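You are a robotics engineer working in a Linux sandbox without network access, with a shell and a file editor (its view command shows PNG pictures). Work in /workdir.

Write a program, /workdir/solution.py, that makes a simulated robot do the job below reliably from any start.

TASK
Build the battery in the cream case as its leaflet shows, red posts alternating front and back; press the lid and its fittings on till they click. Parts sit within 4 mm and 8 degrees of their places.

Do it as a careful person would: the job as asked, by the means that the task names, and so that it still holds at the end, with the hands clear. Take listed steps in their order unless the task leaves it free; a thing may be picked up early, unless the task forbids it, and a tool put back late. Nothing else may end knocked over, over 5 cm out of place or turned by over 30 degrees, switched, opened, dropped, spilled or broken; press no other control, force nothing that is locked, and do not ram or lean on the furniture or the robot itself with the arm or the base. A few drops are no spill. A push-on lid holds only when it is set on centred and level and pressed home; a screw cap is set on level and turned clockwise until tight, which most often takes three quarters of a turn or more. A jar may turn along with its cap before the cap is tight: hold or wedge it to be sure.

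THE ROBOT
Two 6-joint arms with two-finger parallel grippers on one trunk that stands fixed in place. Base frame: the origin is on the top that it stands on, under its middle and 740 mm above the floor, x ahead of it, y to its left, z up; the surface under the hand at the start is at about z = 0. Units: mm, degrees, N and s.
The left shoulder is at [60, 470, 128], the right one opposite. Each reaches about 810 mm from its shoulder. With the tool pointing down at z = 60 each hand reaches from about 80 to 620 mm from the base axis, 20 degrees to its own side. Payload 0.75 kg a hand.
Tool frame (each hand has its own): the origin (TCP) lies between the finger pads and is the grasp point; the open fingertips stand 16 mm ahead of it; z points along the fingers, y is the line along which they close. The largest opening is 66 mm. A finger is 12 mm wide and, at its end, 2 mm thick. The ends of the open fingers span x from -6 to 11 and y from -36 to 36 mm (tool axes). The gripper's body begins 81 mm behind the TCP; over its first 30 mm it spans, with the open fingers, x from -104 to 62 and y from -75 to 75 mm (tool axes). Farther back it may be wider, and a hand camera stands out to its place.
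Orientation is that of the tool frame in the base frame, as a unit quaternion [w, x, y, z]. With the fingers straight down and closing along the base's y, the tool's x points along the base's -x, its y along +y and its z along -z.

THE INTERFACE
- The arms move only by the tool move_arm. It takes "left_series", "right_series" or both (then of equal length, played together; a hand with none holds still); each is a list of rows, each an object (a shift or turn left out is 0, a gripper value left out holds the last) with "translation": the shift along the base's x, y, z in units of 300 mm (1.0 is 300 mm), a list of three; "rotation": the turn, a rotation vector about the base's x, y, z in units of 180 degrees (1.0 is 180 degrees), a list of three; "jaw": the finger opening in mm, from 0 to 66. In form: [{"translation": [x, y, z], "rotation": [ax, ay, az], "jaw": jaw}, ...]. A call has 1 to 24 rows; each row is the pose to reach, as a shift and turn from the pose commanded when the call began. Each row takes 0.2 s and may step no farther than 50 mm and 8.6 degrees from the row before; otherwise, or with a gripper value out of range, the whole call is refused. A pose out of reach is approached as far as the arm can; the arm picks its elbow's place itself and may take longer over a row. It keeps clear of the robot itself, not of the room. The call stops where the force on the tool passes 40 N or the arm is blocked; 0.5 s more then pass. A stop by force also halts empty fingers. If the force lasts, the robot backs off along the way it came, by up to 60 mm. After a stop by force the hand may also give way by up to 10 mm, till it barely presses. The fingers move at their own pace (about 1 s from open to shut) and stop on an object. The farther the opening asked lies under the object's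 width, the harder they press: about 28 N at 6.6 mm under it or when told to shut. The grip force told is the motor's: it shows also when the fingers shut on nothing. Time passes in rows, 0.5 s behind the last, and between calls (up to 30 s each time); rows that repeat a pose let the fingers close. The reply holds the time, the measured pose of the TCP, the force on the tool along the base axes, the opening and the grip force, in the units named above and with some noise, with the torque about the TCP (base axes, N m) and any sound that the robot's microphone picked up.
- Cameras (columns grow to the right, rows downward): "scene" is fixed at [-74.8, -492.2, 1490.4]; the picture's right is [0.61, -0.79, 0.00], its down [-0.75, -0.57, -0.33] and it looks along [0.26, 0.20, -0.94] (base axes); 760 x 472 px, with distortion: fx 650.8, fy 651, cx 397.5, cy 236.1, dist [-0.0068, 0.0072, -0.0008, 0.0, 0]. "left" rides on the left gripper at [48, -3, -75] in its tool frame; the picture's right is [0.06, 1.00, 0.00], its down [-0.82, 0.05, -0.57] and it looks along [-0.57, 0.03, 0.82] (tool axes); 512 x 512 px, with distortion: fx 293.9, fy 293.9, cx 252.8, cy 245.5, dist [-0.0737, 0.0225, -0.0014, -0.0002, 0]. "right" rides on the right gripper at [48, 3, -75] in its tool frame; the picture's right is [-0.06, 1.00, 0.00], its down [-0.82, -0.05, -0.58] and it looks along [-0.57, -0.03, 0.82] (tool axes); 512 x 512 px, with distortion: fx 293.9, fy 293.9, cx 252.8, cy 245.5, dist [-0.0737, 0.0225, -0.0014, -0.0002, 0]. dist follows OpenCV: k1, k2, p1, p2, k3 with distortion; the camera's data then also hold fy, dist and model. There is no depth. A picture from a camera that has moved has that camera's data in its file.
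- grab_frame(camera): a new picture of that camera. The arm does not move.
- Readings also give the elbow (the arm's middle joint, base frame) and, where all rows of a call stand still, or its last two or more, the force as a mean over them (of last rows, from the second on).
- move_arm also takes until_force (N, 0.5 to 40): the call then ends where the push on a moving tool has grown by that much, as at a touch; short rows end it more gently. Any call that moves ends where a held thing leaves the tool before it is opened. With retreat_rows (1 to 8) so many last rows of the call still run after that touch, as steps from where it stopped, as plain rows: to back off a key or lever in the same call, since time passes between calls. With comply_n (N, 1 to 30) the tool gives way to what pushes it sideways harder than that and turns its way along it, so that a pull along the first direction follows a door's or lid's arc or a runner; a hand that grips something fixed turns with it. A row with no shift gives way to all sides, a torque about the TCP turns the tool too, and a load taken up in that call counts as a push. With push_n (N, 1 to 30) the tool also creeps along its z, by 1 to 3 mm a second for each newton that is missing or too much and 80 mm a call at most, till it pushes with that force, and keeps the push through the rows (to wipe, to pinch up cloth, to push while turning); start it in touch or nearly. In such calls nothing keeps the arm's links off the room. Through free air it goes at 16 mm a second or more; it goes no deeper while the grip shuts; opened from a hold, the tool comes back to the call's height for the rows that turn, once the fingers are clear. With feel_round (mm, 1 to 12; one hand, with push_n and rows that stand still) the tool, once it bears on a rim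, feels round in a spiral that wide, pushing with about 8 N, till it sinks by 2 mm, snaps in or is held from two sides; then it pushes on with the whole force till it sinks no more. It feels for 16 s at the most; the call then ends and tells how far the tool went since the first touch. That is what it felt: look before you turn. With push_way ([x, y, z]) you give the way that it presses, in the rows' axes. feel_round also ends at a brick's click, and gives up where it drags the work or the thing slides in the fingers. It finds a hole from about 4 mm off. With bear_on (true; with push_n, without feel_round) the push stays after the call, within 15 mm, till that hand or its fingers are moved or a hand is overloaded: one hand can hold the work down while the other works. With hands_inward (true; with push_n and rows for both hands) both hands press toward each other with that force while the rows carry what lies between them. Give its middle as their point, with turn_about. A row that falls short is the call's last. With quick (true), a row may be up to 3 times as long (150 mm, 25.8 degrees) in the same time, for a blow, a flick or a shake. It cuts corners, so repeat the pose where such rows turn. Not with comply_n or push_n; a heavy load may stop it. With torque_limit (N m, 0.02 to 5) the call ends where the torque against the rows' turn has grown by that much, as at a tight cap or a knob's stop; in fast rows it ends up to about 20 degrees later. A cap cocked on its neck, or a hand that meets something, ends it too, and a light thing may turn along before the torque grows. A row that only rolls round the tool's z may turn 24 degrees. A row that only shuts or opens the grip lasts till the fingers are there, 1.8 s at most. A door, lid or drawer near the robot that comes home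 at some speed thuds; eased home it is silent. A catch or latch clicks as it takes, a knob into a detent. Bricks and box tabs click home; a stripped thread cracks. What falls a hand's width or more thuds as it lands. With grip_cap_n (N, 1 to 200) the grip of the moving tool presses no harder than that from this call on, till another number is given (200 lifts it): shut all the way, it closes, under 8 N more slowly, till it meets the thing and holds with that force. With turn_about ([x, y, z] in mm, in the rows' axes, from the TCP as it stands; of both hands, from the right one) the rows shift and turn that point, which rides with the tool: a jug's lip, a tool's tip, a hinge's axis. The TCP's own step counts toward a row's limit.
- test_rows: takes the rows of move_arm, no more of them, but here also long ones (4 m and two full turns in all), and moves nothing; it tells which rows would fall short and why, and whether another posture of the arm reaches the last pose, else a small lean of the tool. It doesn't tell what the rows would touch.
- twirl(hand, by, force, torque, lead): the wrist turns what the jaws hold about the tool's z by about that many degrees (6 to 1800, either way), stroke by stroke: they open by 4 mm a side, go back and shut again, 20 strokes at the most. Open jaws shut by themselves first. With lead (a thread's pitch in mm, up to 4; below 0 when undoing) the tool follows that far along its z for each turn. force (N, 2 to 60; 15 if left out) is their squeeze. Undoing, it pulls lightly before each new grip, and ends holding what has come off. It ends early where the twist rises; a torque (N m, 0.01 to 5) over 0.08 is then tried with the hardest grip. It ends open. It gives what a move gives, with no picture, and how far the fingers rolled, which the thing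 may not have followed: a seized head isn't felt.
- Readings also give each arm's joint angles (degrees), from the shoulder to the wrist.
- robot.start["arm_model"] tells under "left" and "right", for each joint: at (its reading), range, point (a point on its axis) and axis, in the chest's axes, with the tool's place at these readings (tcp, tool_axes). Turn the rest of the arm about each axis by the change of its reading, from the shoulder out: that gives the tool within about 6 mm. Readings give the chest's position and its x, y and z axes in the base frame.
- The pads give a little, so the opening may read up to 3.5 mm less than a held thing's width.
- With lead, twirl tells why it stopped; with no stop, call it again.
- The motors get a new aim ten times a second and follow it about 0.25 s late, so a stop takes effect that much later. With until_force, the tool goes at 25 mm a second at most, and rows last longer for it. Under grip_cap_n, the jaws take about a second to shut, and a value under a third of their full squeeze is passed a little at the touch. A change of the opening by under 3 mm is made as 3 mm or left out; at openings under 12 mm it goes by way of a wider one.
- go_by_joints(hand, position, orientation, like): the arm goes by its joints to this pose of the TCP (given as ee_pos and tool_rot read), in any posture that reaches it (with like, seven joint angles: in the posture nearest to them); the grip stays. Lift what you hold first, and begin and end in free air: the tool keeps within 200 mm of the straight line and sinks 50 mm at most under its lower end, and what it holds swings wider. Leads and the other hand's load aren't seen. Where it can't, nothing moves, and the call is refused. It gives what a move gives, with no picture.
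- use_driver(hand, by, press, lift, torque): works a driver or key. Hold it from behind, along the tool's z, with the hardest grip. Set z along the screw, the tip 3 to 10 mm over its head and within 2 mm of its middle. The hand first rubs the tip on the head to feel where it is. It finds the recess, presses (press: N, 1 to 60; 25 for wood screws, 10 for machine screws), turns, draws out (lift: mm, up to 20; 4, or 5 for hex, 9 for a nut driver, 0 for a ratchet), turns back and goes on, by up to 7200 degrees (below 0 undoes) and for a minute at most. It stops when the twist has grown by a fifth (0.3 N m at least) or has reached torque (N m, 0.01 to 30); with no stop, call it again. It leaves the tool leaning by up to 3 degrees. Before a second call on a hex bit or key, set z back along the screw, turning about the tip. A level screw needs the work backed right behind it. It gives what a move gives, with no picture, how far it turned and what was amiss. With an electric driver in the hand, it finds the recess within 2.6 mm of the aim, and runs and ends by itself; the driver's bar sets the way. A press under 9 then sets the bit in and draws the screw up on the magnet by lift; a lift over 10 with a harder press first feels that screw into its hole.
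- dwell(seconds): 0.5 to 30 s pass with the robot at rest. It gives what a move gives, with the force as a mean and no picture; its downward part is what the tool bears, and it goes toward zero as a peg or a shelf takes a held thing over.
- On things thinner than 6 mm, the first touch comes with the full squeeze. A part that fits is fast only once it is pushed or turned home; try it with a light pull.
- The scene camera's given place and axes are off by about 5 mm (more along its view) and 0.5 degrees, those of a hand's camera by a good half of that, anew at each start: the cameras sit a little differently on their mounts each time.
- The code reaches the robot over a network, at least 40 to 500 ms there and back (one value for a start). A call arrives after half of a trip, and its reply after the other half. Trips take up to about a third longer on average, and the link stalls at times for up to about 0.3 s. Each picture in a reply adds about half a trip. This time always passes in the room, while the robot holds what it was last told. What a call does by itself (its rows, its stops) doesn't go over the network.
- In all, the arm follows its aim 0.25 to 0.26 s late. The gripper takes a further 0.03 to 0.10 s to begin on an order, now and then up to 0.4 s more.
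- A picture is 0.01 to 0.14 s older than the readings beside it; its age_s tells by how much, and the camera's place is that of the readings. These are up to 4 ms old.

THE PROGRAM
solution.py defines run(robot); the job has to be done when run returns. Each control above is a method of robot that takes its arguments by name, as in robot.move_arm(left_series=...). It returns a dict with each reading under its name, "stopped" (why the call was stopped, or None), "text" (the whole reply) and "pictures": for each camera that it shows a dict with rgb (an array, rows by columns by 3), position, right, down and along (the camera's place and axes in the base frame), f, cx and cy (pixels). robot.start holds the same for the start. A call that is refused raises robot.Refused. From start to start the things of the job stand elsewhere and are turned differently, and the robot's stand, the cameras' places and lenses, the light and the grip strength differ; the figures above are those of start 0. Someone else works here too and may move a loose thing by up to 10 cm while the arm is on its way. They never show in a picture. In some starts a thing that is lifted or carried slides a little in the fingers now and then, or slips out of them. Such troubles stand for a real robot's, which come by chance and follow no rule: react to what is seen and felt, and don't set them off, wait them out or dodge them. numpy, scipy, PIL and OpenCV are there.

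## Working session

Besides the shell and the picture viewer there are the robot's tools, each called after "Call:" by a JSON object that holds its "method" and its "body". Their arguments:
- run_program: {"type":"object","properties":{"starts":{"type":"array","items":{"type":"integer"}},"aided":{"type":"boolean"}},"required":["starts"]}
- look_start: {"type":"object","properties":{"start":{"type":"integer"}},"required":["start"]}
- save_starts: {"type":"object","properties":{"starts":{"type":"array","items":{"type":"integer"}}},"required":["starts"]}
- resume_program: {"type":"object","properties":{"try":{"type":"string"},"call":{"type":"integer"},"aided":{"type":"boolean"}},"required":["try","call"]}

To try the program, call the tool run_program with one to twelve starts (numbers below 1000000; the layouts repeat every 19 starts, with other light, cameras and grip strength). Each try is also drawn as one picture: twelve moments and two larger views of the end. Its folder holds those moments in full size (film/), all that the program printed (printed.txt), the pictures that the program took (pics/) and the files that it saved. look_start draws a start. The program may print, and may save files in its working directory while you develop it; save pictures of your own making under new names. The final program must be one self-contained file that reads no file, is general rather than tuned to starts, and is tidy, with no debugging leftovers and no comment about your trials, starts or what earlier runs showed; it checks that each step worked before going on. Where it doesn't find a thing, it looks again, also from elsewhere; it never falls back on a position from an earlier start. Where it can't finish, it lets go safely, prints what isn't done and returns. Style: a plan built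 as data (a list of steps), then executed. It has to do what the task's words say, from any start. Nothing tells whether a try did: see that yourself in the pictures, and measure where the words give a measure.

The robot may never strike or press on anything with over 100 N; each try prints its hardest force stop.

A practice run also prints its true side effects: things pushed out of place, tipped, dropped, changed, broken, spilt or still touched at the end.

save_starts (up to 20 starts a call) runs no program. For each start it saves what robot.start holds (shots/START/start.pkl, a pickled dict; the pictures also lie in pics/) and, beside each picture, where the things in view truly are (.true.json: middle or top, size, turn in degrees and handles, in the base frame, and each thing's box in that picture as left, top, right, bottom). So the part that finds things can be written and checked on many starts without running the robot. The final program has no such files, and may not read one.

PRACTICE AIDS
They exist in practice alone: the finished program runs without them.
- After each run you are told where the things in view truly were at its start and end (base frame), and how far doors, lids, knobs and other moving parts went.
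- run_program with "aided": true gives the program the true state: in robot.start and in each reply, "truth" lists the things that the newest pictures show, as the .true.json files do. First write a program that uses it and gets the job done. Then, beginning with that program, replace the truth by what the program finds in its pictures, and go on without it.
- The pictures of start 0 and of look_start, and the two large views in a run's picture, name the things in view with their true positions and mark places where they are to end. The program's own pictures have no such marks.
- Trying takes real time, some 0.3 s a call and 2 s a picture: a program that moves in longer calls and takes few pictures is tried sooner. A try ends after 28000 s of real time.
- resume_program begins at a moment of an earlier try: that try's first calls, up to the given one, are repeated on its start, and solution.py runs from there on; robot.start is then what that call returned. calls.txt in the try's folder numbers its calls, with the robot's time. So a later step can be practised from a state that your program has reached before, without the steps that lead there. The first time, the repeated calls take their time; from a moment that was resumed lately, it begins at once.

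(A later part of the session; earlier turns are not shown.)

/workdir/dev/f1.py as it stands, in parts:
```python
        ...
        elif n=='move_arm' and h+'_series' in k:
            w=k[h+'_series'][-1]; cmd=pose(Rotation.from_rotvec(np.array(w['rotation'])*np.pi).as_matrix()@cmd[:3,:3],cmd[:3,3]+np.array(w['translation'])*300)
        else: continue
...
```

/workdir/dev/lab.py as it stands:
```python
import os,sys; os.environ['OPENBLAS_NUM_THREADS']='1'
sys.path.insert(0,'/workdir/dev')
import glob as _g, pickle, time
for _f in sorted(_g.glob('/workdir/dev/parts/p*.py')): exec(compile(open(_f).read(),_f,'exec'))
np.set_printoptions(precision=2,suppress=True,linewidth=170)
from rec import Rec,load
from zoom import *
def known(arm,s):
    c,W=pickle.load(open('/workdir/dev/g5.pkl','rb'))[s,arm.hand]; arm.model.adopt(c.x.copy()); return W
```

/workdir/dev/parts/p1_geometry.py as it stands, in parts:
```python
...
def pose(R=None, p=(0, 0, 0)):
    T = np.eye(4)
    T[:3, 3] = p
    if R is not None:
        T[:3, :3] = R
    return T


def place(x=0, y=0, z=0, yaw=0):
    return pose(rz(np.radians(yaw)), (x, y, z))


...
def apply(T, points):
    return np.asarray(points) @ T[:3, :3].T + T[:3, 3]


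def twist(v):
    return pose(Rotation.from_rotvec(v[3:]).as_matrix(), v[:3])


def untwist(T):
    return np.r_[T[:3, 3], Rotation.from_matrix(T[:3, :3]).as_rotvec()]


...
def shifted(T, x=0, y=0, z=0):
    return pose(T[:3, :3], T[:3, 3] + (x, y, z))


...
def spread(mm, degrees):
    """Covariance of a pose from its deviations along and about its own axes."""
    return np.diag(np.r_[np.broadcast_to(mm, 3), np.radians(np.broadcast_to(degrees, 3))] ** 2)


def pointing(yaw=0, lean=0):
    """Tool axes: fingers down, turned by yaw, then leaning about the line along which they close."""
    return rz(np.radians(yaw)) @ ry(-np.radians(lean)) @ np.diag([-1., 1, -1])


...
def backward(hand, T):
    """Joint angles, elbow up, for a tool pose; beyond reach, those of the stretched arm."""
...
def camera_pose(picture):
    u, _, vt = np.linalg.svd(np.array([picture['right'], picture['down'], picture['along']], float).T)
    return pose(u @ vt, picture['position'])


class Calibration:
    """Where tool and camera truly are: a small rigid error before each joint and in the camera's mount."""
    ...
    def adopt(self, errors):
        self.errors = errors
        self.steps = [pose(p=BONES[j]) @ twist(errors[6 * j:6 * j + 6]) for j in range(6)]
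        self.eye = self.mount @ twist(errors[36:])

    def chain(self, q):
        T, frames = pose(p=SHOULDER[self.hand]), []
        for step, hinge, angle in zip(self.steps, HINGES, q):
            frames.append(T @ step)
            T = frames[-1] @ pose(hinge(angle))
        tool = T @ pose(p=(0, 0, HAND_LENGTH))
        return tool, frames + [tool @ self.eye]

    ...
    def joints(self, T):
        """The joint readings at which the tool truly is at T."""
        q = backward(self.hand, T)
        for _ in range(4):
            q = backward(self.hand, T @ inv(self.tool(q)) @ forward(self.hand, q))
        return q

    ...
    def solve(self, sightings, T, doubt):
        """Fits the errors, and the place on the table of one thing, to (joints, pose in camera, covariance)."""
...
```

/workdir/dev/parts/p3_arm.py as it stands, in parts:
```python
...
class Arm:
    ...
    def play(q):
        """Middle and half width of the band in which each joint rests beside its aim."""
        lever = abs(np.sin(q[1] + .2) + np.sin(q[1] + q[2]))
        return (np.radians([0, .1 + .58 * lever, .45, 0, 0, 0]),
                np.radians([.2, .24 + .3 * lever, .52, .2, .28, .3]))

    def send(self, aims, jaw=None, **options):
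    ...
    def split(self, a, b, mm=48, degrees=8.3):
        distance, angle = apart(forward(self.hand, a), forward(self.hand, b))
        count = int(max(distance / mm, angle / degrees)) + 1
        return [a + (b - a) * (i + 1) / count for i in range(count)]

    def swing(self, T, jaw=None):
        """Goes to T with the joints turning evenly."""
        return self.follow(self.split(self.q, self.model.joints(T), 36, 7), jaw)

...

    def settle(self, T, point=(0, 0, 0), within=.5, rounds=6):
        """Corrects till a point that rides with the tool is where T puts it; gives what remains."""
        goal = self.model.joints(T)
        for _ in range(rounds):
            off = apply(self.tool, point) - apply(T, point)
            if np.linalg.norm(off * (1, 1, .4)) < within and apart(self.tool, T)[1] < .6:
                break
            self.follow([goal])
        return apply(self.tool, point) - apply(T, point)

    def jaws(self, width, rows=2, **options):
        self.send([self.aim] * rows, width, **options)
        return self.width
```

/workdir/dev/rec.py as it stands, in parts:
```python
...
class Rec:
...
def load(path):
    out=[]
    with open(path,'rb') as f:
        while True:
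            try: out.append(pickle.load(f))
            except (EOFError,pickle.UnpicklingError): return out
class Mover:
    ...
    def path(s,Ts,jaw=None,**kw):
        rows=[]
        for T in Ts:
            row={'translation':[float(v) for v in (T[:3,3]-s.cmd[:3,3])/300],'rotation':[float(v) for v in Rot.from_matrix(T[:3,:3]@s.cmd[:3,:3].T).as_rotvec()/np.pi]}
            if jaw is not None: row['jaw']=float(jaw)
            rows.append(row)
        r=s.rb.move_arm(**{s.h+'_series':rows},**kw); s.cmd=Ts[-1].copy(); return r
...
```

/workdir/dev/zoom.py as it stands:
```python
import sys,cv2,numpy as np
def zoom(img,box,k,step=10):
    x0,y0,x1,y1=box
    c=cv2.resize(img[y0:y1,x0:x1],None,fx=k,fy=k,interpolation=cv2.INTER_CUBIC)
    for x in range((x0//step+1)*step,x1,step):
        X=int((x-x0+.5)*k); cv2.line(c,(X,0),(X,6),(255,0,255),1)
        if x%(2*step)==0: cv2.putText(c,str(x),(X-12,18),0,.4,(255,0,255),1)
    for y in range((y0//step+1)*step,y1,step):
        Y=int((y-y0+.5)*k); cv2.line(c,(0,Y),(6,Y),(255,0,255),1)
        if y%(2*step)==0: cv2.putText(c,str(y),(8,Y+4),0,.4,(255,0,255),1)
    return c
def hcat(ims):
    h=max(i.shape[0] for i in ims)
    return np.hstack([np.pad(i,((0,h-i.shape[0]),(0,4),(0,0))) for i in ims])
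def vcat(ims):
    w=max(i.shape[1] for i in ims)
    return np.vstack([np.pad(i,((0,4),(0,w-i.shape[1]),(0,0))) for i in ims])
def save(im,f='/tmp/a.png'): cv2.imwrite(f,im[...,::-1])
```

View /tmp/a.png

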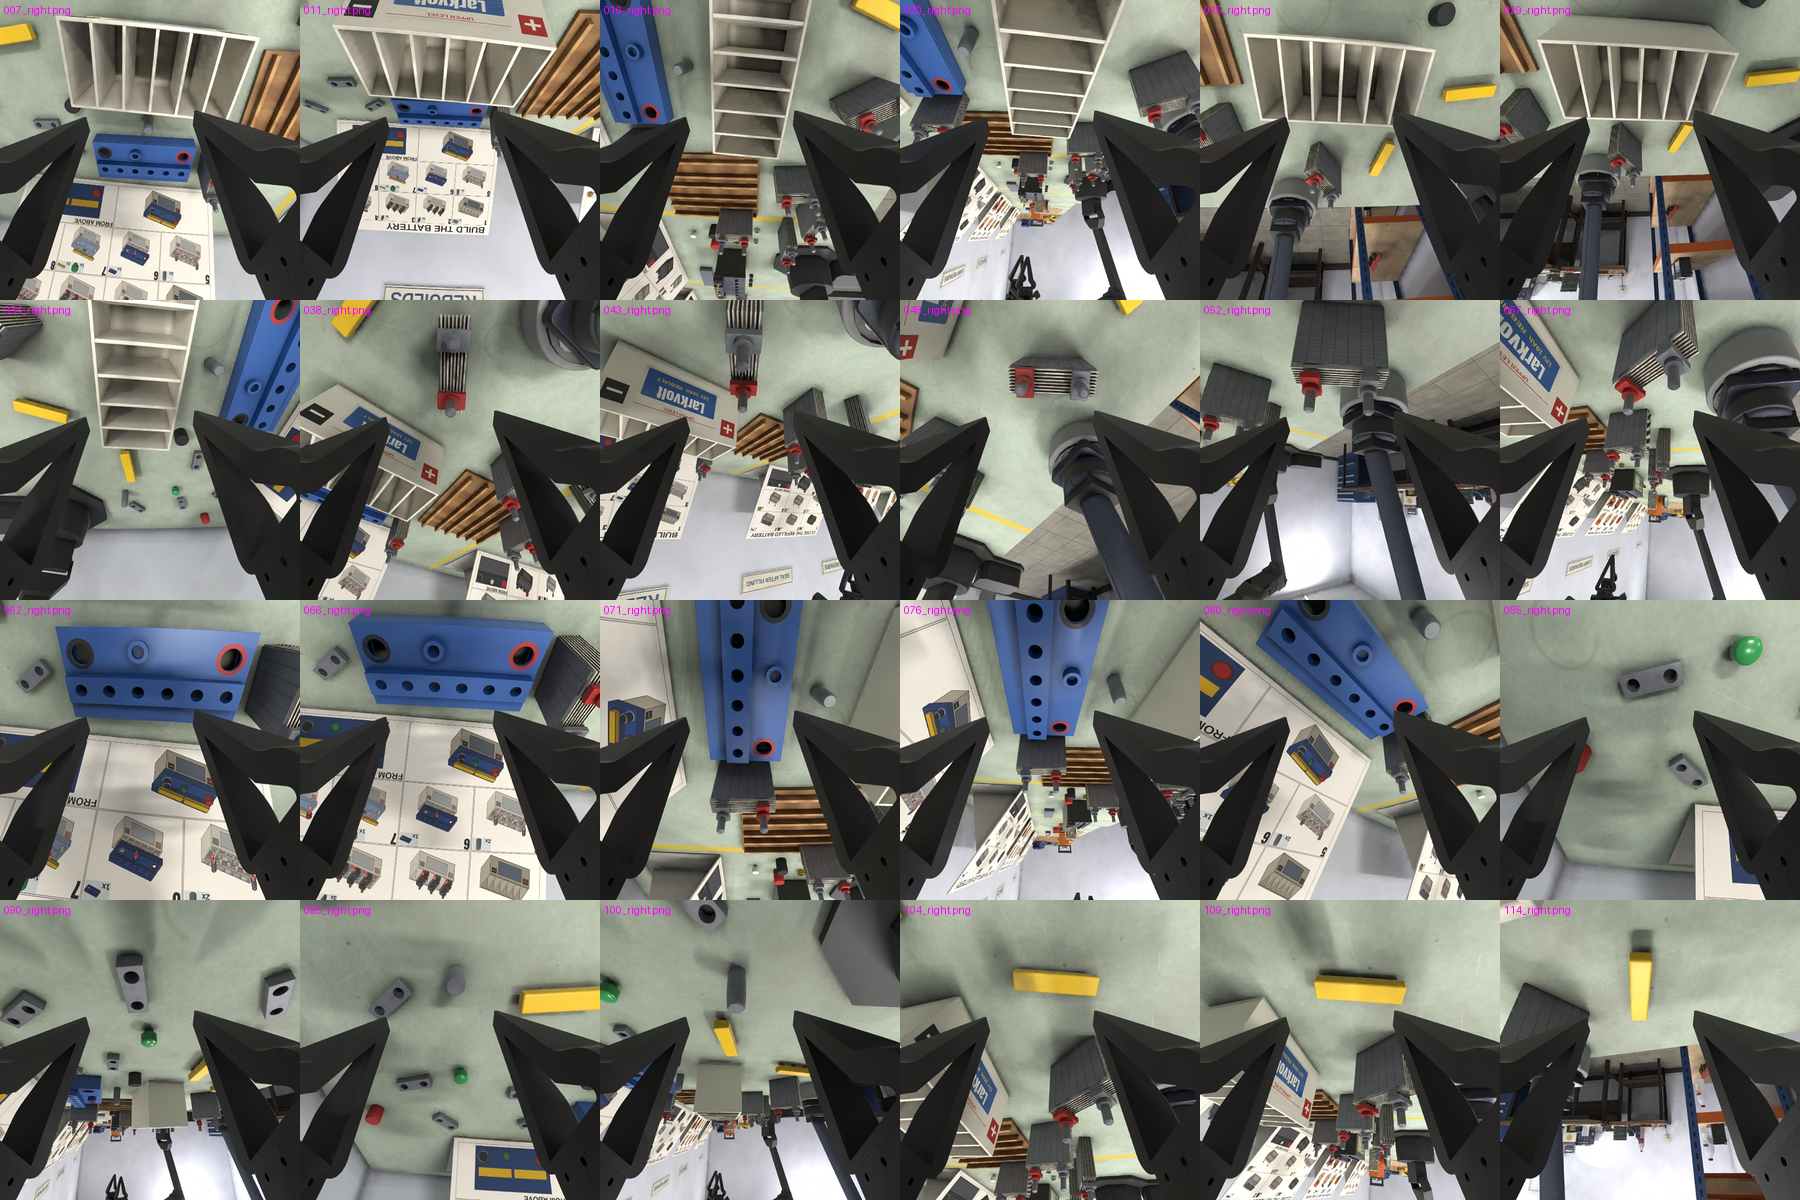

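```bash
cd /workdir/dev/parts && cat > p2_vision.py <<'E'


# ---------------------------------------------------------------- shapes, as solids and as edges to be seen

ANY = np.zeros(3)
BRIGHT = np.array([.577, .577, .577])
RED = np.array([.816, -.408, -.408])
GREEN = np.array([-.408, .816, -.408])
BLUE = np.array([-.707, 0, .707])
YELLOW = np.array([.408, .408, -.816])


class Shape:
    """Boxes and upright cylinders, with edge points: place, tangent, outward, colour inside less outside."""

    def __init__(self, tint=ANY):
        self.tint = tint
        self.boxes, self.cylinders, self.flanks, self.edges = [], [], [], []

    def edge(self, points, tangent, outward, hue):
        self.edges.append(np.hstack(np.broadcast_arrays(points, tangent, outward, hue)))

    def line(self, a, b, outward, gap, hue=ANY):
        a, b = np.array(a, float), np.array(b, float)
        length = np.linalg.norm(b - a)
        share = np.linspace(0, 1, max(int(length / gap), 2) + 2)[1:-1, None]
        self.edge(a + share * (b - a), (b - a) / length, outward, hue)

    def frame(self, x0, x1, y0, y1, z, gap, hue=ANY):
        for x, y, side in ((x0, y0, -1), (x1, y1, 1)):
            self.line((x0, y, z), (x1, y, z), (0, side, 0), gap, hue)
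            self.line((x, y0, z), (x, y1, z), (side, 0, 0), gap, hue)

    def ring(self, x, y, z, r, count, hue=ANY):
        a = (np.arange(count) + .5) * 2 * np.pi / count
        outward = np.c_[np.cos(a), np.sin(a), 0 * a]
        self.edge(outward * r + (x, y, z), np.c_[-np.sin(a), np.cos(a), 0 * a], outward, hue)

    def box(self, x0, x1, y0, y1, z0, z1, gap=None, top=ANY, foot=True):
        self.boxes.append(((x0, y0, z0), (x1, y1, z1)))
        if gap:
            self.frame(x0, x1, y0, y1, z1, gap, top)
            if foot:
                self.frame(x0, x1, y0, y1, z0, gap)
            for x in (x0, x1):
                for y in (y0, y1):
                    self.line((x, y, z0), (x, y, z1), (x - (x0 + x1) / 2, y - (y0 + y1) / 2, 0), gap)

    def cylinder(self, x, y, r, z0, z1, count=0, top=True, foot=False):
        self.cylinders.append((x, y, r, z0, z1))
        if count:
            self.flanks.append((x, y, r, z0, z1, max(2, int(count * (z1 - z0) / (7 * r)))))
            for z, shown in ((z0, foot), (z1, top)):
                if shown:
                    self.ring(x, y, z, r, count)

    def include(self, other, T, lowest=-np.inf):
        """Takes in another shape that stands upright and square to this one, with its edges above a height."""
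        self.boxes += [tuple(np.sort(apply(T, box), 0)) for box in other.boxes]
        for own, theirs in ((self.cylinders, other.cylinders), (self.flanks, other.flanks)):
            own += [(*apply(T, (x, y, 0))[:2], r, z0 + T[2, 3], z1 + T[2, 3], *rest) for x, y, r, z0, z1, *rest in theirs]
        for rows in other.edges:
            rows = np.c_[apply(T, rows[:, :3]), rows[:, 3:6] @ T[:3, :3].T, rows[:, 6:9] @ T[:3, :3].T, rows[:, 9:]]
            self.edges.append(rows[rows[:, 2] > lowest])

    def edge_points(self, eye):
        rows = list(self.edges)
        for x, y, r, z0, z1, count in self.flanks:
            distance = np.hypot(eye[0] - x, eye[1] - y)
            if distance > 1.5 * r:
                for a in np.arctan2(eye[1] - y, eye[0] - x) + np.arccos(r / distance) * np.array([-1, 1]):
                    row = np.tile([x + r * np.cos(a), y + r * np.sin(a), 0, 0, 0, 1, np.cos(a), np.sin(a), 0, 0, 0, 0], (count, 1))
                    row[:, 2] = np.linspace(z0, z1, count + 2)[1:-1]
                    rows.append(row)
        return np.vstack(rows)

    def hides(self, eye, points, grow=-.2, reach=1.):
        """Whether a solid lies on the ray from the eye to each point (farther, with a reach over 1)."""
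        D = points - eye
        D = np.where(abs(D) < 1e-9, 1e-9, D)
        hidden = np.zeros(len(points), bool)
        if self.boxes:
            B = np.array(self.boxes, float)
            a, b = (B[:, 0] - grow - eye) / D[:, None], (B[:, 1] + grow - eye) / D[:, None]
            enter, leave = np.minimum(a, b).max(2), np.maximum(a, b).min(2)
            hidden |= ((enter < leave) & (enter < reach) & (leave > 0)).any(1)
        if self.cylinders:
            C = np.array(self.cylinders, float)
            e = eye[:2] - C[:, :2]
            A, B = (D[:, :2] ** 2).sum(1)[:, None], D[:, :2] @ e.T
            square = B * B - A * ((e * e).sum(1) - (C[:, 2] + grow) ** 2)
            root = np.sqrt(np.maximum(square, 0))
            a, b = (C[:, 3] - grow - eye[2]) / D[:, 2:], (C[:, 4] + grow - eye[2]) / D[:, 2:]
            enter = np.maximum((-B - root) / A, np.minimum(a, b))
            leave = np.minimum((root - B) / A, np.maximum(a, b))
            hidden |= ((square > 0) & (enter < leave) & (enter < reach) & (leave > 0)).any(1)
        return hidden


# A finger in sections along the tool's z: z, x from, x to, and its inner and outer y beyond half the opening.
FINGER = [(16, -3, 8.5, 0, 2), (0, -9, 14, 1.5, 11), (-20, -17, 20, 3.5, 19), (-45, -26, 30, 6, 26), (-62, -26, 30, 7, 26)]


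class View:
    """A picture with its lens and the camera's true pose."""

    def __init__(self, picture, T):
        self.T = T
        self.rgb = picture['rgb'].astype(np.float32)
        self.size = np.array(self.rgb.shape[1::-1])
        self.focal = np.array([picture['f'], picture.get('fy', picture['f'])])
        self.centre = np.array([picture['cx'], picture['cy']])
        self.lens = np.array(picture['dist'], float)
        self.masked = np.zeros(self.rgb.shape[:2], np.uint8)

    def project(self, points):
        """Pixels of points given in the camera's frame."""
        z = np.maximum(points[..., 2], 1.)
        x, y = points[..., 0] / z, points[..., 1] / z
        r = np.minimum(x * x + y * y, 4)
        k1, k2, p1, p2, k3 = self.lens
        gain = 1 + r * (k1 + r * (k2 + r * k3))
        return self.centre + self.focal * np.stack([x * gain + 2 * p1 * x * y + p2 * (r + 2 * x * x),
                                                    y * gain + p1 * (r + 2 * y * y) + 2 * p2 * x * y], -1)

    def pixels(self, points):
        return self.project(apply(inv(self.T), points))

    def rays(self, pixels):
        K = np.array([[self.focal[0], 0, self.centre[0]], [0, self.focal[1], self.centre[1]], [0, 0, 1]])
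        flat = cv2.undistortPoints(np.array(pixels, float).reshape(-1, 1, 2), K, self.lens).reshape(-1, 2)
        return np.c_[flat, np.ones(len(flat))] @ self.T[:3, :3].T

    def on_level(self, pixels, z):
        rays = self.rays(pixels)
        return self.T[:3, 3] + rays * (z - self.T[2, 3]) / np.minimum(rays[:, 2:], -.05)

    def shows(self, pixels):
        u, v = np.moveaxis(np.clip(np.round(pixels), 0, self.size - 1).astype(int), -1, 0)
        return (pixels > 3).all(-1) & (pixels < self.size - 4).all(-1) & (self.masked[v, u] == 0)

    def mask_fingers(self, eye, width, margin):
        for side in (-1, 1):
            for pair in zip(FINGER, FINGER[1:]):
                corners = [(x, side * (width / 2 + y), z) for z, x0, x1, y0, y1 in pair for x in (x0, x1) for y in (y0, y1)]
                corners = apply(inv(eye), corners)
                pixels = self.project(corners) if corners[:, 2].min() > 25 else self.centre + .9 * self.focal * corners[:, :2] / np.maximum(corners[:, 2:], 3)
                cv2.fillConvexPoly(self.masked, cv2.convexHull(np.round(pixels).astype(np.int32)), 1)
        self.masked = cv2.dilate(self.masked, cv2.getStructuringElement(cv2.MORPH_ELLIPSE, (2 * margin + 1,) * 2))


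def sample(image, pixels):
    grid = pixels.reshape(len(pixels), -1, 2).astype(np.float32)
    found = cv2.remap(image, grid[..., 0], grid[..., 1], cv2.INTER_LINEAR, borderMode=cv2.BORDER_REPLICATE)
    return found.reshape(pixels.shape[:-1] + image.shape[2:])


# ---------------------------------------------------------------- fitting a shape to pictures

def outline(view, shape, T, others=()):
    """The edge points that the view should show: places, pixels, outward normals and colour steps."""
    seen = inv(view.T) @ T
    eye = inv(seen)[:3, 3]
    rows = shape.edge_points(eye)
    points = apply(seen, rows[:, :3])
    rows = rows[(points[:, 2] > 20) & view.shows(view.project(points))]
    rows = rows[~shape.hides(eye, rows[:, :3])]
    for other, where in others:
        relative = inv(where) @ T
        rows = rows[~other.hides(apply(relative, eye), apply(relative, rows[:, :3]), grow=.7)]
    ray = rows[:, :3] - eye
    across = np.cross(ray / np.linalg.norm(ray, axis=1, keepdims=True), rows[:, 3:6])
    length = np.linalg.norm(across, axis=1)
    rows, across = rows[length > .2], (across / (length[:, None] + 1e-9))[length > .2]
    places, hues = rows[:, :3], rows[:, 9:]
    across *= np.where((across * rows[:, 6:9]).sum(1) < 0, -1, 1)[:, None]
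    before, behind = (shape.hides(eye, places + step * across, grow=0, reach=9.) for step in (.4, -.4))
    rim = (before != behind) & ~hues.any(1)
    hues = np.where(rim[:, None], shape.tint, hues)
    across[rim & before] *= -1
    pixels = view.project(apply(seen, places))
    along = view.project(apply(seen, places + .1 * rows[:, 3:6])) - pixels
    normals = np.c_[along[:, 1], -along[:, 0]] / (np.linalg.norm(along, axis=1, keepdims=True) + 1e-12)
    normals *= np.sign(((view.project(apply(seen, places + .1 * across)) - pixels) * normals).sum(1))[:, None]
    return places, pixels, normals, hues


def nearest_steps(view, pixels, normals, hues, width):
    """For each edge point, how far along its normal the picture has a fitting step, and how clear that is."""
    offsets = np.arange(-int(2 * width) - 2, int(2 * width) + 2.1, .5)
    grid = pixels[:, None] + offsets[:, None] * normals[:, None]
    along = np.c_[-normals[:, 1], normals[:, 0]][:, None]
    colours = cv2.GaussianBlur(sum(sample(view.rgb, grid + k * along) for k in (-1, 0, 1)) / 3, (7, 1), 1.2)
    steps = (colours[:, :-4] - colours[:, 4:]) / 2
    strength = np.where(hues.any(1)[:, None], (steps * hues[:, None]).sum(2), np.linalg.norm(steps, axis=2))
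    a, b, c = strength[:, :-2], strength[:, 1:-1], strength[:, 2:]
    contrast = np.maximum(b, 0) / (colours[:, 3:-3].mean(2) + 30)
    merit = ((b >= a) & (b > c) & (contrast > .012)) * contrast / (contrast + .05) * np.exp(-.5 * (offsets[3:-3] / width) ** 2)
    best = np.arange(len(merit)), merit.argmax(1)
    a, b, c, contrast = a[best], b[best], c[best], contrast[best]
    return (offsets[3:-3][best[1]] + .25 * (a - c) / np.minimum(a - 2 * b + c, -1e-6),
            (merit[best] > 0) * contrast / (contrast + .03))


class Fit:
    def __init__(self, T, covariance, score, count):
        self.T, self.covariance, self.score, self.count = T, covariance, score, count


def refine(views, shape, guess, doubt, others=(), start=None, widths=(3, 2, 1.5, 1, 1)):
    """Draws the shape onto the edges of the pictures. The score is the share of its edges that were found."""
    T, firm = guess if start is None else start, np.linalg.inv(doubt)
    for width in widths:
        found = []
        for view in views:
            places, pixels, normals, hues = outline(view, shape, T, others)
            if len(places):
                seen = inv(view.T) @ T
                slope = np.stack([((view.project(apply(seen, places + .01 * axis)) - pixels) * normals).sum(1) / .01
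                                  for axis in np.eye(3)], 1)
                found.append(np.column_stack([slope, np.cross(places, slope), *nearest_steps(view, pixels, normals, hues, width)]))
        if sum(map(len, found)) < 8:
            return Fit(guess, doubt, 0, 0)
        found = np.vstack(found)
        J, offset, clear = found[:, :6], found[:, 6], found[:, 7]
        step, pull = np.zeros(6), firm @ untwist(inv(guess) @ T)
        for _ in range(3):
            weight = clear / (1 + ((offset - J @ step) / (.6 * width)) ** 2) ** 2
            H = J.T @ (weight[:, None] * J) + firm
            step = np.linalg.solve(H, J.T @ (weight * offset) - pull)
        T = T @ twist(step)
    return Fit(T, np.linalg.inv(H), (clear * (abs(offset - J @ step) < 1)).mean(), len(found))


def search(view, shape, guess, doubt, others=(), tries=1200, seed=0):
    """Tries many poses around a guess, coarse to fine, and gives the one whose edges lie best."""
    rng = np.random.default_rng(seed)
    places, _, normals, hues = outline(view, shape, guess, others)
    if len(places) < 8:
        return guess
    chosen = rng.permutation(len(places))[:140]
    places, normals, hues = places[chosen], normals[chosen].astype(np.float32), hues[chosen].astype(np.float32)
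    root, middle, scatter = np.linalg.cholesky(doubt), np.zeros(6), np.eye(6)
    for blur in (3, 2, 1.5, 1):
        image = cv2.GaussianBlur(view.rgb, (0, 0), blur)
        scale = blur / 8 / (image.mean(2, keepdims=True) + 30)
        draws = middle + rng.standard_normal((tries, 6)) @ scatter.T
        draws[0] = middle
        moves = draws @ root.T
        points = places @ Rotation.from_rotvec(moves[:, 3:]).as_matrix().transpose(0, 2, 1) + moves[:, None, :3]
        pixels = view.project(apply(inv(view.T) @ guess, points).astype(np.float32))
        du, dv = (sample(cv2.Sobel(image, -1, *order) * scale, pixels) for order in ((1, 0), (0, 1)))
        inward = -du * normals[:, :1] - dv * normals[:, 1:]
        askew = np.linalg.norm(dv * normals[:, :1] - du * normals[:, 1:], axis=2)
        step = np.where(hues.any(1), (inward * hues).sum(2) - .3 * askew, np.linalg.norm(inward, axis=2) - askew).clip(0)
        best = draws[np.argsort(.004 * (draws ** 2).sum(1) - (step / (step + .06)).mean(1))[:15]]
        middle = best[:3].mean(0)
        scatter = np.linalg.cholesky(.04 * (best - middle).T @ (best - middle) + .03 * scatter @ scatter.T + 1e-6 * np.eye(6))
    return guess @ twist(root @ best[0])


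def locate(views, shape, guess, doubt, others=(), good=.6, searches=2):
    """Refines a guess and, while that fits badly, searches around it."""
    best = refine(views, shape, guess, doubt, others)
    for seed in range(searches):
        if best.score >= good:
            break
        start = search(views[-1], shape, guess, doubt, others, seed=seed)
        best = max(best, refine(views, shape, guess, doubt, others, start), key=lambda fit: fit.score)
    return best
E
cat > p4_shapes.py <<'E'


# ---------------------------------------------------------------- the battery's parts
# Each frame has its origin under the part's middle. The case's x runs from + to -; its label faces -y.

CELL_X = (np.arange(6) - 2.5) * 28
POST_Y = 22


def case_shape():
    shape = Shape()
    shape.box(-85.3, 85.3, -40.8, 40.8, 0, 92)
    shape.frame(-85.3, 85.3, -40.8, 40.8, 92, 4, BRIGHT)
    shape.frame(-85.3, 85.3, -40.8, 40.8, 0, 8)
    for x in (-85.3, 85.3):
        for y in (-40.8, 40.8):
            shape.line((x, y, 0), (x, y, 92), (x, y, 0), 8)
    for x in CELL_X:
        shape.frame(x - 12.55, x + 12.55, -38.1, 38.1, 92, 4.5, -BRIGHT)
    return shape


def pack_shape():
    """The red post is at -y."""
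    shape = Shape()
    shape.box(-11.3, 11.3, -36.25, 36.25, 0, 71)
    shape.box(-10.1, 10.1, -37, 37, 0, 73)
    shape.frame(-11.3, 11.3, -36.25, 36.25, 0, 3.5)
    for side in (-1, 1):
        shape.line((10.1 * side, -14, 73), (10.1 * side, 14, 73), (side, 0, 0), 3, BRIGHT)
        for x in (-11.3, 11.3):
            shape.line((x, 36.25 * side, 0), (x, 36.25 * side, 71), (x, 36 * side, 0), 6)
        y = side * POST_Y
        shape.box(-11.5, 11.5, y - 7.5, y + 7.5, 78, 83)
        shape.frame(-11.5, 11.5, y - 7.5, y + 7.5, 83, 2.7)
        shape.frame(-11.5, 11.5, y - 7.5, y + 7.5, 78, 2.7, RED if side < 0 else ANY)
        shape.cylinder(0, y, 6.8, 83, 88)
        shape.ring(0, y, 88, 6.8, 14)
        shape.cylinder(0, y, 4, 88, 102.5, 12)
    return shape


def link_shape():
    shape = Shape()
    shape.box(-23, 23, -8.5, 8.5, 0, 10, 2.5)
    for x in (-14, 14):
        shape.ring(x, 0, 10, 5, 22, -BRIGHT)
    return shape


def pillar_shape():
    shape = Shape()
    shape.cylinder(0, 0, 7.7, 0, 19, 24, top=False, foot=True)
    shape.cylinder(0, 0, 7.4, 19, 38, 24)
    shape.cylinder(0, 0, 5.7, 38, 40)
    shape.ring(0, 0, 40, 5.7, 14)
    return shape


def lid_shape():
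    """The red ring is at -x; both rings are at -y."""
    shape = Shape(BLUE)
    shape.box(-89, 89, -44.5, 44.5, 0, 26.9, 5)
    shape.box(-84, 84, -4, 22, 26.9, 39, 5, foot=False)
    shape.cylinder(14, -26, 9, 26.9, 37, 18)
    shape.ring(14, -26, 37, 5.5, 16, -BRIGHT)
    for x in CELL_X:
        shape.ring(x, 9, 39, 5.8, 16, -BRIGHT)
    shape.ring(-70, -POST_Y, 27.2, 13.4, 24, RED)
    shape.ring(-70, -POST_Y, 27.2, 9.6, 20, -RED)
    shape.ring(70, -POST_Y, 27.2, 13.4, 24, -BLUE)
    return shape


def eye_shape():
    shape = Shape(GREEN)
    shape.cylinder(0, 0, 4.7, 0, 8, 14, top=False, foot=True)
    shape.cylinder(0, 0, 8.3, 8, 17, 30, foot=True)
    return shape


def strip_shape():
    shape = Shape(YELLOW)
    shape.box(-39, 39, -9, 9, 8, 20, 2.5)
    for x in (-28, 0, 28):
        shape.cylinder(x, 0, 5, 0, 8)
    return shape


def cap_shape(tint):
    shape = Shape(tint)
    shape.cylinder(0, 0, 12, 0, 23, 36, foot=True)
    return shape


SHAPES = {'case': case_shape(), 'pack': pack_shape(), 'link': link_shape(), 'pillar': pillar_shape(),
          'lid': lid_shape(), 'eye': eye_shape(), 'strip': strip_shape(),
          'red cap': cap_shape(RED), 'black cap': cap_shape(-BRIGHT)}
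E
python - <<'E'
import re
f='/workdir/dev/parts/p3_arm.py'; s=open(f).read()
s=s.replace("np.radians([.2, .24 + .3 * lever, .52, .2, .28, .3]))","np.radians([.14, .24 + .3 * lever, .45, .17, .22, .25]))")
a=s.index("    def settle("); b=s.index("    def jaws(")
s=s[:a]+'''    def reaching(self, point, goal):
        """The turn of the first three joints that brings a point riding with the tool to a goal."""
        turn = np.zeros(6)
        for _ in range(2):
            tool, frames = self.model.chain(self.q + turn)
            at = apply(tool, point)
            J = np.stack([np.cross(F[:3, k], at - F[:3, 3]) for F, k in zip(frames, (2, 1, 1))], 1)
            turn[:3] += np.linalg.solve(J, goal - at)
        return turn

    def nudge(self, turn, free=True, **options):
        """Turns some joints a little, their play taken up first; the others rest in the middle of theirs."""
        start = self.q
        sag, band = self.play(start)
        slack = start - sag + np.sign(turn) * band - self.aim
        slack = np.where(turn == 0, slack * (np.arange(6) > 2), np.where(slack * turn > 0, .9 * slack, 0))
        self.send(self.split(self.aim, self.aim + slack + turn, 8), **options)
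        if free or self.reply['stopped']:
            self.aim = self.q - np.clip(self.q - self.aim, sag - band, sag + band)

    def settle(self, T, point=(0, 0, 0), above=0., within=.4, rounds=10):
        """Brings a point that rides with the tool to where T puts it, or to where the shoulder alone can
        lower it there from so far above. The wrist, which moves in jerks, is set once and then left still."""
        goal = apply(T, point)
        wrist = self.model.joints(T) - self.q
        wrist[:3] = 0
        wrist[abs(wrist) < np.radians(.4)] = 0
        if wrist.any():
            self.nudge(wrist)
        radius = np.hypot(*(goal - SHOULDER[self.hand])[:2])
        stuck = np.zeros(6)
        for _ in range(rounds):
            turn = self.reaching(point, goal) - np.eye(6)[1] * above / radius
            turn[abs(turn) * (radius, .3 * radius, 300, 0, 0, 0) < within] = 0
            if not turn.any():
                break
            start = self.q
            self.nudge(turn + np.radians(.07) * np.sign(turn) * (stuck * turn > 0))
            stuck = turn * ((self.q - start) * np.sign(turn) < .3 * abs(turn))

    def look(self, margin=4):
        """A new picture of this arm's camera, with the fingers masked."""
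        picture = self.robot.grab_frame(camera=self.hand)['pictures'][self.hand]
        self.q = backward(self.hand, camera_pose(picture) @ inv(self.model.mount))
        view = View(picture, self.tool @ self.model.eye)
        view.mask_fingers(self.model.eye, self.width, margin)
        view.q = self.q
        return view

'''+s[b:]
open(f,'w').write(s)
E
cd .. && cat >> lab.py <<'E'
def draw(view,items,k=2,pad=15,crop=True,others=()):
    O=[outline(view,sh,T,[o for o in list(items)+list(others) if o[1] is not T]) for sh,T in items]; uv=np.vstack([o[1] for o in O])
    rgb=view.rgb.clip(0,255).astype(np.uint8)
    if len(uv)==0: return rgb
    lo=np.maximum(uv.min(0)-pad,0).astype(int) if crop else np.zeros(2,int); hi=np.minimum(uv.max(0)+pad,view.size).astype(int) if crop else view.size
    im=cv2.resize(rgb[lo[1]:hi[1],lo[0]:hi[0]],None,fx=k,fy=k,interpolation=cv2.INTER_CUBIC)
    for P,uv,n,hue in O:
        if len(P)==0: continue
        off,w=nearest_steps(view,uv,n,hue,1)
        for u,o,ww in zip(uv,off,w):
            p=((u-lo+.5)*k-.5)*16; cv2.circle(im,(int(p[0]),int(p[1])),16,(0,255,0) if ww>0 and abs(o)<1 else (255,0,255),-1,cv2.LINE_AA,4)
    return im
def tw(T): v=untwist(T); return np.r_[v[:3],np.degrees(v[3:])]
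def logviews(path,s,h='right'):
    L=load(path); m=Calibration(h,L[0][2]); c,W=pickle.load(open('/workdir/dev/g5.pkl','rb'))[s,h]; m.adopt(c.x); out=[]; last=L[0][2]
    for n,k,r in L:
        if 'time' in r: last=r
        if n=='grab_frame' and k['camera']==h:
            p=r['pictures'][h]; q=backward(h,camera_pose(p)@inv(m.mount)); v=View(p,m.tool(q)@m.eye); v.mask_fingers(m.eye,last[h+'_width'],4); v.q=q; v.tool=m.tool(q); v.truth=r.get('truth'); out.append(v)
    return out,W,m
E
cat > t2.py <<'E'
from lab import *
vs,W,m=logviews('../runs/006_start14/log.pkl',14); G=W@inv(place(257,-99,0,-93))
P=G@place(101,-72,0,121); t=time.time()
f=locate(vs[:3],SHAPES['pack'],P,spread((3,3,1),(.5,.5,3))); print(f.score,f.count,tw(inv(P)@f.T),time.time()-t)
ims=[draw(vs[1],[(SHAPES['pack'],f.T)],3)]
H=inv(vs[2].tool)@f.T; print('H',tw(H))
for v in vs[3:]:
    t=time.time(); g=locate([v],SHAPES['pack'],v.tool@H,spread((3,6,2),(2,2,3))); H=inv(v.tool)@g.T; print(g.score,g.count,H[:3,3],tw(pose(pointing(0))@H)[3:],np.sqrt(np.diag(g.covariance))[:3],time.time()-t)
c=locate([v],SHAPES['case'],W,spread(1.5,.4),[(SHAPES['pack'],g.T)]); print(c.score,c.count,tw(inv(W)@c.T)); print(tw(inv(c.T)@g.T), (inv(place(257,-99,0,-93))@place(261,-21,149,-95))[:3,3],apply(inv(c.T)@g.T,(0,0,52)))
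ims.append(draw(v,[(SHAPES['pack'],g.T),(SHAPES['case'],c.T)],3))
r=v.rgb.astype(np.uint8); r[v.masked>0,0]=150; ims.append(r)
save(hcat(ims))
E
python t2.py
```

```text
0.6502387490997545 603 [-0.12 -0.42  0.45 -0.25 -0.24  0.51] 0.028588056564331055
H [ -5.67   3.43 105.39 179.88   0.48   0.57]
0.5987674811220001 155 [ -5.26   0.67 105.4 ] [ -0.44  -0.57 178.93] [0.16 0.28 0.37] 0.2943763732910156
0.6280066563326476 155 [ -5.15   0.87 105.21] [ -0.44  -0.72 178.94] [0.16 0.31 0.37] 0.010043144226074219
0.6062441426913672 156 [ -5.48  -0.07 106.54] [  0.16   0.23 178.76] [0.15 0.26 0.37] 0.009834527969360352
0.6177989155266668 156 [ -5.5   -0.1  106.46] [  0.18   0.24 178.82] [0.15 0.24 0.37] 0.009026050567626953
0.8815664578665375 132 [ 0.09 -0.05  0.21  0.   -0.02  0.02]
[-78.73  -0.07  96.18   0.26  -0.05  -1.4 ] [-78.1   -0.09 149.  ] [-78.78  -0.3  148.18]
```

View /tmp/a.png

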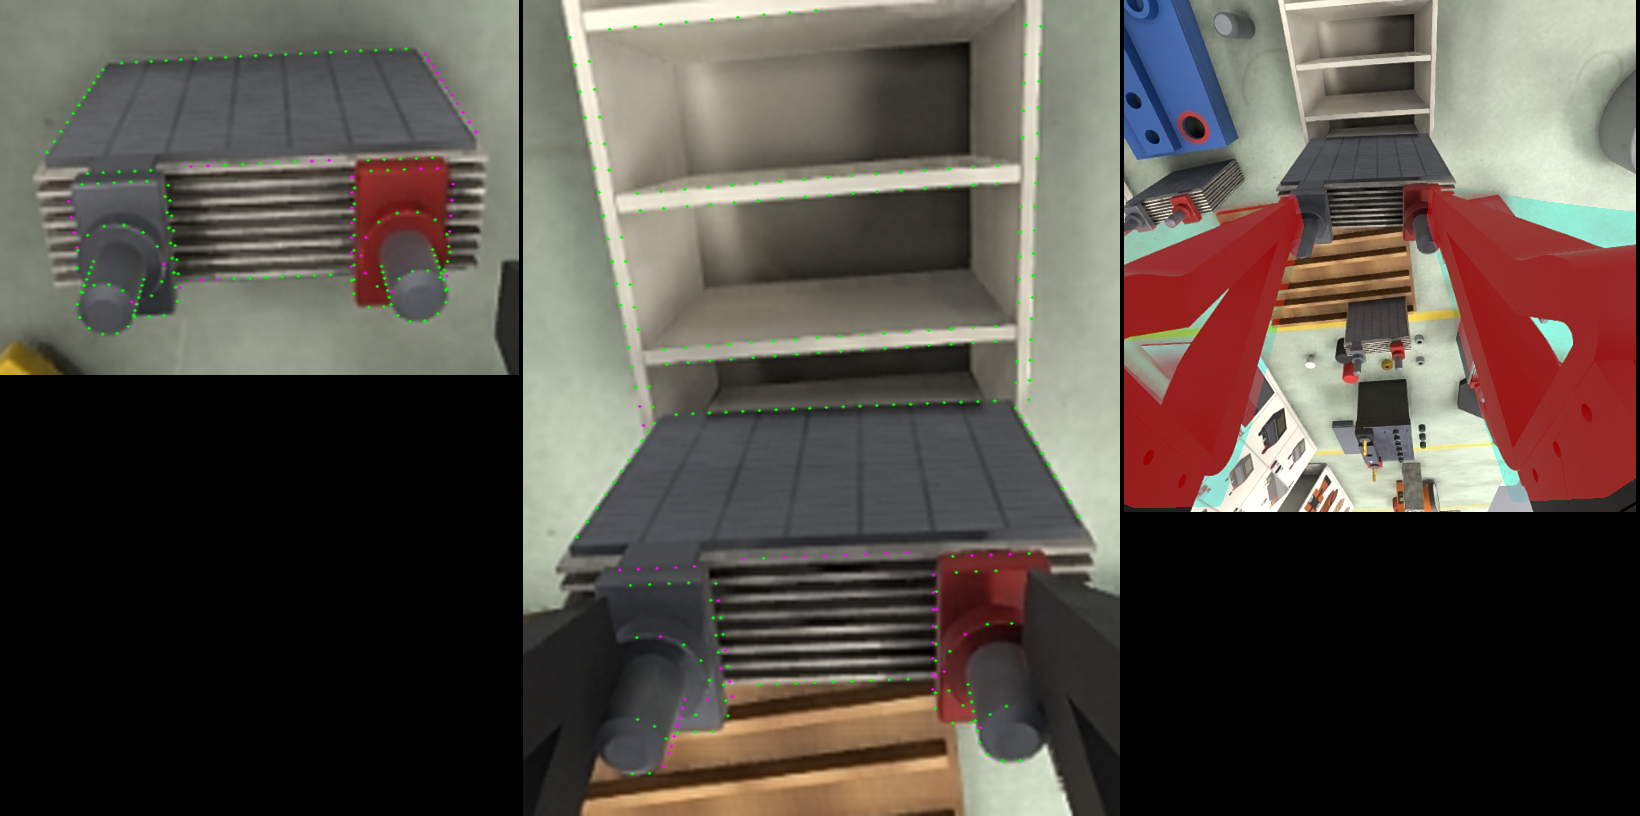

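```bash
cd /workdir
cat > dev/exp1.py <<'E'
from lab import *
class X:
    def __init__(s,robot):
        s.rb=Rec(robot); s.A=Arm(s.rb,'right'); s.W=known(s.A,14); s.G=s.W@inv(place(257,-99,0,-93)); s.body=case_shape()
    def truth(s,kind):
        t=s.rb.grab_frame(camera='scene')['truth']+s.rb.grab_frame(camera='right')['truth']; c=[x for x in t if 'case' in x['name']][0]; C=inv(place(*c['centre'][:2],0,c['yaw']))
        print('  truth',c['centre'],c['yaw'],{(x['name'][-6:],*apply(C,x['centre']).round(1).tolist(),x['yaw']-c['yaw'],x['tilt'],*x['foot_top_z']) for x in t if kind.split()[-1] in x['name'] and np.hypot(*apply(C,x['centre'])[:2])<90})
    def say(s,tag):
        A=s.A; extra=[l for l in A.reply['text'].split('\n') if not l.startswith(('left','right_','time','chest','right joints'))]
        print('  ',tag,'z %.1f'%A.tool[2,3],'F',A.force,'w',A.width,extra)
    def take(s,kind,P,grasp,width):
        A=s.A; sh=SHAPES[kind]; P=s.G@P; T=P@grasp
        up=shifted(T,z=100 if kind=='pack' else 170); r=up[:2,3]-SHOULDER['right'][:2]; up[:2,3]-=r/np.linalg.norm(r)*max(0,np.linalg.norm(r)-520)
        A.swing(up,width); A.line(shifted(T,z=35)); f=locate([A.look()],sh,P,spread((3,3,.7),(.3,.3,3 if kind in('pack','link','lid','strip') else .01))); print(kind,'found',round(f.score,2),tw(inv(P)@f.T))
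        T=f.T@grasp; A.line(shifted(T,z=20)); A.settle(shifted(T,z=20),within=1); A.line(T,step=10); A.settle(T,within=.7); print('   at',tw(inv(T)@A.tool))
        H=inv(A.tool)@f.T; A.jaws(0); s.say('shut'); A.line(shifted(T,z=25),step=12); A.line(shifted(up,z=25))
        g=locate([A.look()],sh,A.tool@H,spread((1.5,1.5,1),(2,2,2))); s.H=inv(A.tool)@g.T; print('   held',round(g.score,2),tw(inv(H)@s.H)); s.kind=kind
    def put(s,goal,entry,press=0):
        A=s.A; sh=SHAPES[s.kind]; T=s.W@goal@inv(s.H); A.swing(shifted(T,z=entry+35)); A.line(shifted(T,z=entry+6),step=15)
        for i in range(3):
            v=A.look(); g=locate([v],sh,A.tool@s.H,spread(.7,1)); s.H=inv(A.tool)@g.T
            c=locate([v],s.body,s.W,spread((1,1,.5),(.15,.15,.4)),[(sh,g.T)]); s.W=c.T; e=tw(inv(s.W@goal)@g.T)
            print('   see',round(g.score,2),round(c.score,2),c.count,e)
            T=s.W@goal@inv(s.H)
            if i==2: break
            n=s.rb.n; A.settle(shifted(T,z=entry),s.H[:3,3],above=5); print('   calls',s.rb.n-n)
        rad=np.hypot(*(T[:2,3]-SHOULDER['right'][:2])); A.nudge(np.eye(6)[1]*11/rad,free=False); print('   in',tw(inv(s.W@goal)@A.tool@s.H)); s.say('entered')
        for z in ([entry/2] if entry>30 else [])+[3,-3]:
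            A.line(shifted(T,z=z),step=10,free=False); print('   in',tw(inv(s.W@goal)@A.tool@s.H)); s.say('down')
        for k in range(press):
            A.send([A.aim+(k==k)*(A.model.joints(shifted(A.tool,z=-4))-A.q)]*3); print('   in',tw(inv(s.W@goal)@A.tool@s.H)); s.say('press')
            if A.reply['stopped'] or 'click' in A.reply['text']: break
        A.look()
        if press: A.line(A.tool)
        A.jaws(A.width+9); s.say('open'); A.line(shifted(A.tool,z=30),step=15); A.line(shifted(A.tool,z=max(0,215-A.tool[2,3]))); s.truth(s.kind)
def gr(yaw,z,x=0,y=0,lean=0,pad=8):
    R=pointing(yaw,lean); return pose(R,np.array([x,y,z])-R@[2.7,0,pad])
E
cat > solution.py <<'E'
import sys; sys.path.insert(0,'/workdir/dev')
from exp1 import *
def run(robot):
    s=X(robot); A=s.A; Arm(s.rb,'left').swing(pose(pointing(-20),[300,400,300]))
    A.swing(pose(pointing(0),[257,-200,260]))
    print(s.rb.test_rows(right_series=[{'translation':[-.6,-.9,-.7]},{'translation':[2,0,0]},{'translation':[-.8,.6,0]}]))
    s.take('pack',place(101,-72,0,121),gr(180,97),66); s.put(place(-70,0,3),89)
    s.take('pack',place(172,82,0,95),gr(0,97,lean=0),66); s.put(place(-42,0,3,180),89)
    s.take('link',place(363,-438,0,-72),gr(0,9.5),35); s.put(place(-56,22,91),16)
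    s.take('pillar',place(221,-393,0,-93),gr(180,30),35); s.put(place(-70,-22,91),16)
E
```

```text
(no output)
```

Call:
{"method": "run_program", "body": {"starts": [14], "aided": true}}

```text
start 14: the program ran to its end; ended at 198 s after 199 calls; force stops 13, the hardest at 49 N; side effects: none; picture: runs/007_start14/film.png
truly, at the start (base frame, mm): empty battery case middle [257.0, -99.0, 46.0], turned -93.0 degrees; plate pack middle [282.0, 201.0, 60.0], turned -88.0 degrees; plate pack middle [172.0, 82.0, 52.0], turned 95.0 degrees; plate pack middle [101.0, -72.0, 52.0], turned 121.0 degrees; plate pack middle [159.0, 272.0, 52.0], turned 175.0 degrees; plate pack middle [124.0, 172.0, 52.0], turned 166.0 degrees; plate pack middle [434.0, 11.0, 52.0], turned -86.0 degrees; cell link middle [363.0, -438.0, 5.0], turned -72.0 degrees; cell link middle [439.0, -251.0, 5.0], turned -56.0 degrees; cell link middle [248.0, -454.0, 5.0], turned -48.0 degrees; cell link middle [455.0, -393.0, 5.0], turned -134.0 degrees; cell link middle [370.0, -286.0, 5.0], turned -88.0 degrees; terminal pillar middle [352.0, -104.0, 20.0], turned -125.0 degrees; terminal pillar middle [221.0, -393.0, 20.0], turned -169.0 degrees; blue battery lid middle [433.0, -110.0, 20.0], turned -90.0 degrees; yellow vent strip middle [106.0, -174.0, 10.0], turned 163.0 degrees
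truly, at the end (base frame, mm): empty battery case middle [257.0, -111.0, 46.0], turned -90.0 degrees; plate pack middle [282.0, 201.0, 60.0], turned -88.0 degrees; plate pack middle [250.0, -84.0, 104.0], turned -75.0 degrees; plate pack middle [258.0, -40.0, 57.0], turned -90.0 degrees; plate pack middle [159.0, 272.0, 52.0], turned 175.0 degrees; plate pack middle [124.0, 172.0, 52.0], turned 166.0 degrees; plate pack middle [434.0, 11.0, 52.0], turned -86.0 degrees; cell link middle [379.0, -99.0, 5.0], turned 79.0 degrees; cell link middle [439.0, -251.0, 5.0], turned -56.0 degrees; cell link middle [455.0, -393.0, 5.0], turned -134.0 degrees; terminal pillar middle [352.0, -104.0, 20.0], turned -125.0 degrees; terminal pillar middle [236.0, -39.0, 113.0], turned -174.0 degrees; blue battery lid middle [443.0, -111.0, 20.0], turned -93.0 degrees; yellow vent strip middle [106.0, -174.0, 10.0], turned 163.0 degrees; yellow vent strip middle [233.0, -296.0, 10.0], turned 98.0 degrees; red post cap middle [440.0, -507.0, 12.0], turned -77.0 degrees
.2] w 45.6 ['stops so far: 4, the hardest at 40 N']
  truth [254.0, -107.0, 46.0] -93.0 {('e pack', -71.2, 1.3, 124.0, 180.0, 60, 88.0, 160.0), ('e pack', -70.2, 1.3, 57.0, 0.0, 0, 5.0, 109.0)}
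link found 0.8 [ 1.03  0.11  0.06 -0.04 -0.07  0.01]
   at [-0.73  0.37  0.42 -0.86 -0.2  -0.08]
   shut z 16.5 F [-1.9 -2.1 21.5] w 16.1 ['stops so far: 4, the hardest at 40 N']
   held 0.68 [ 0.39  0.44 -0.01  1.   -0.6  -0.16]
   see 0.76 0.24 188 [-4.52  3.79 41.62  0.6   3.5   0.03]
   calls 11
   see 0.82 0.27 201 [-5.43  3.96 41.29  1.9   5.42 -0.64]
   calls 11
   see 0.75 0.28 190 [-3.18  3.63 39.03  0.3   1.36  0.82]
   in [-5.13  3.68 39.86  0.43  1.6   0.98]
   entered z 149.2 F [4.6 8.1 6.6] w 16.0 ['stops so far: 12, the hardest at 49 N', 'stopped in row 2 (right hand): the force on the tool passed its limit at 40 N (the readings are from after the stop); the commanded pose is now the measured one']
   in [-5.83  3.85 39.13  1.86  4.07  0.34]
   down z 148.3 F [ 0.9  1.5 34.5] w 16.0 ['stops so far: 12, the hardest at 49 N']
   in [-6.05  4.12 39.08  2.18  4.73  0.13]
   down z 148.2 F [-3.7 -9.6 33.6] w 16.0 ['stops so far: 12, the hardest at 49 N']
   open z 148.9 F [-0.4 -1.5  4.3] w 20.2 ['stops so far: 13, the hardest at 49 N', 'stopped in row 1 (right hand): the force on the tool passed its limit at 43 N (the readings are from after the stop); the commanded pose is now the measured one']
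  truth [258.0, -104.0, 46.0] -92.0 {('l link', -60.0, 26.9, 136.0, -3.0, 14, 125.0, 146.0)}
pillar found 0.63 [ 0.58  0.48 -0.11  0.06  0.    0.  ]
   at [0.46 1.11 1.27 0.02 0.01 0.14]
   shut z 35.3 F [ 1.3 -0.9  1.5] w 14.5 ['stops so far: 13, the hardest at 49 N']
   held 0.66 [-0.56 -0.39  0.67  1.12 -0.76 -0.  ]
   see 0.18 0.25 157 [-5.89 -0.12 26.14  0.32 -1.99 -0.15]
   calls 11
   see 0.44 0.12 141 [ 0.09  1.93 20.9   0.28  0.39  0.06]
   calls 10
   see 0.4 0.16 142 [-0.15  1.31 22.1   0.16  0.18  0.62]
   in [-0.58  1.99 10.72 -0.28 -1.06  0.66]
   entered z 137.1 F [-3.2 -9.8 -2.8] w 14.5 ['stops so far: 13, the hardest at 49 N']
   in [-0.58  2.05  7.98  0.16  0.26 -0.49]
   down z 134.3 F [5.3 7.9 5. ] w 14.5 ['stops so far: 13, the hardest at 49 N']
   in [-0.87  2.    7.59  0.31  0.91 -0.56]
   down z 133.9 F [ 1.2  0.6 16.6] w 14.5 ['stops so far: 13, the hardest at 49 N']
   open z 124.9 F [1.1 0.5 2.3] w 23.5 ['stops so far: 13, the hardest at 49 N']
  truth [257.0, -111.0, 46.0] -90.0 {('pillar', -72.0, -21.0, 113.0, -84.0, 0, 93.0, 133.0)}
```

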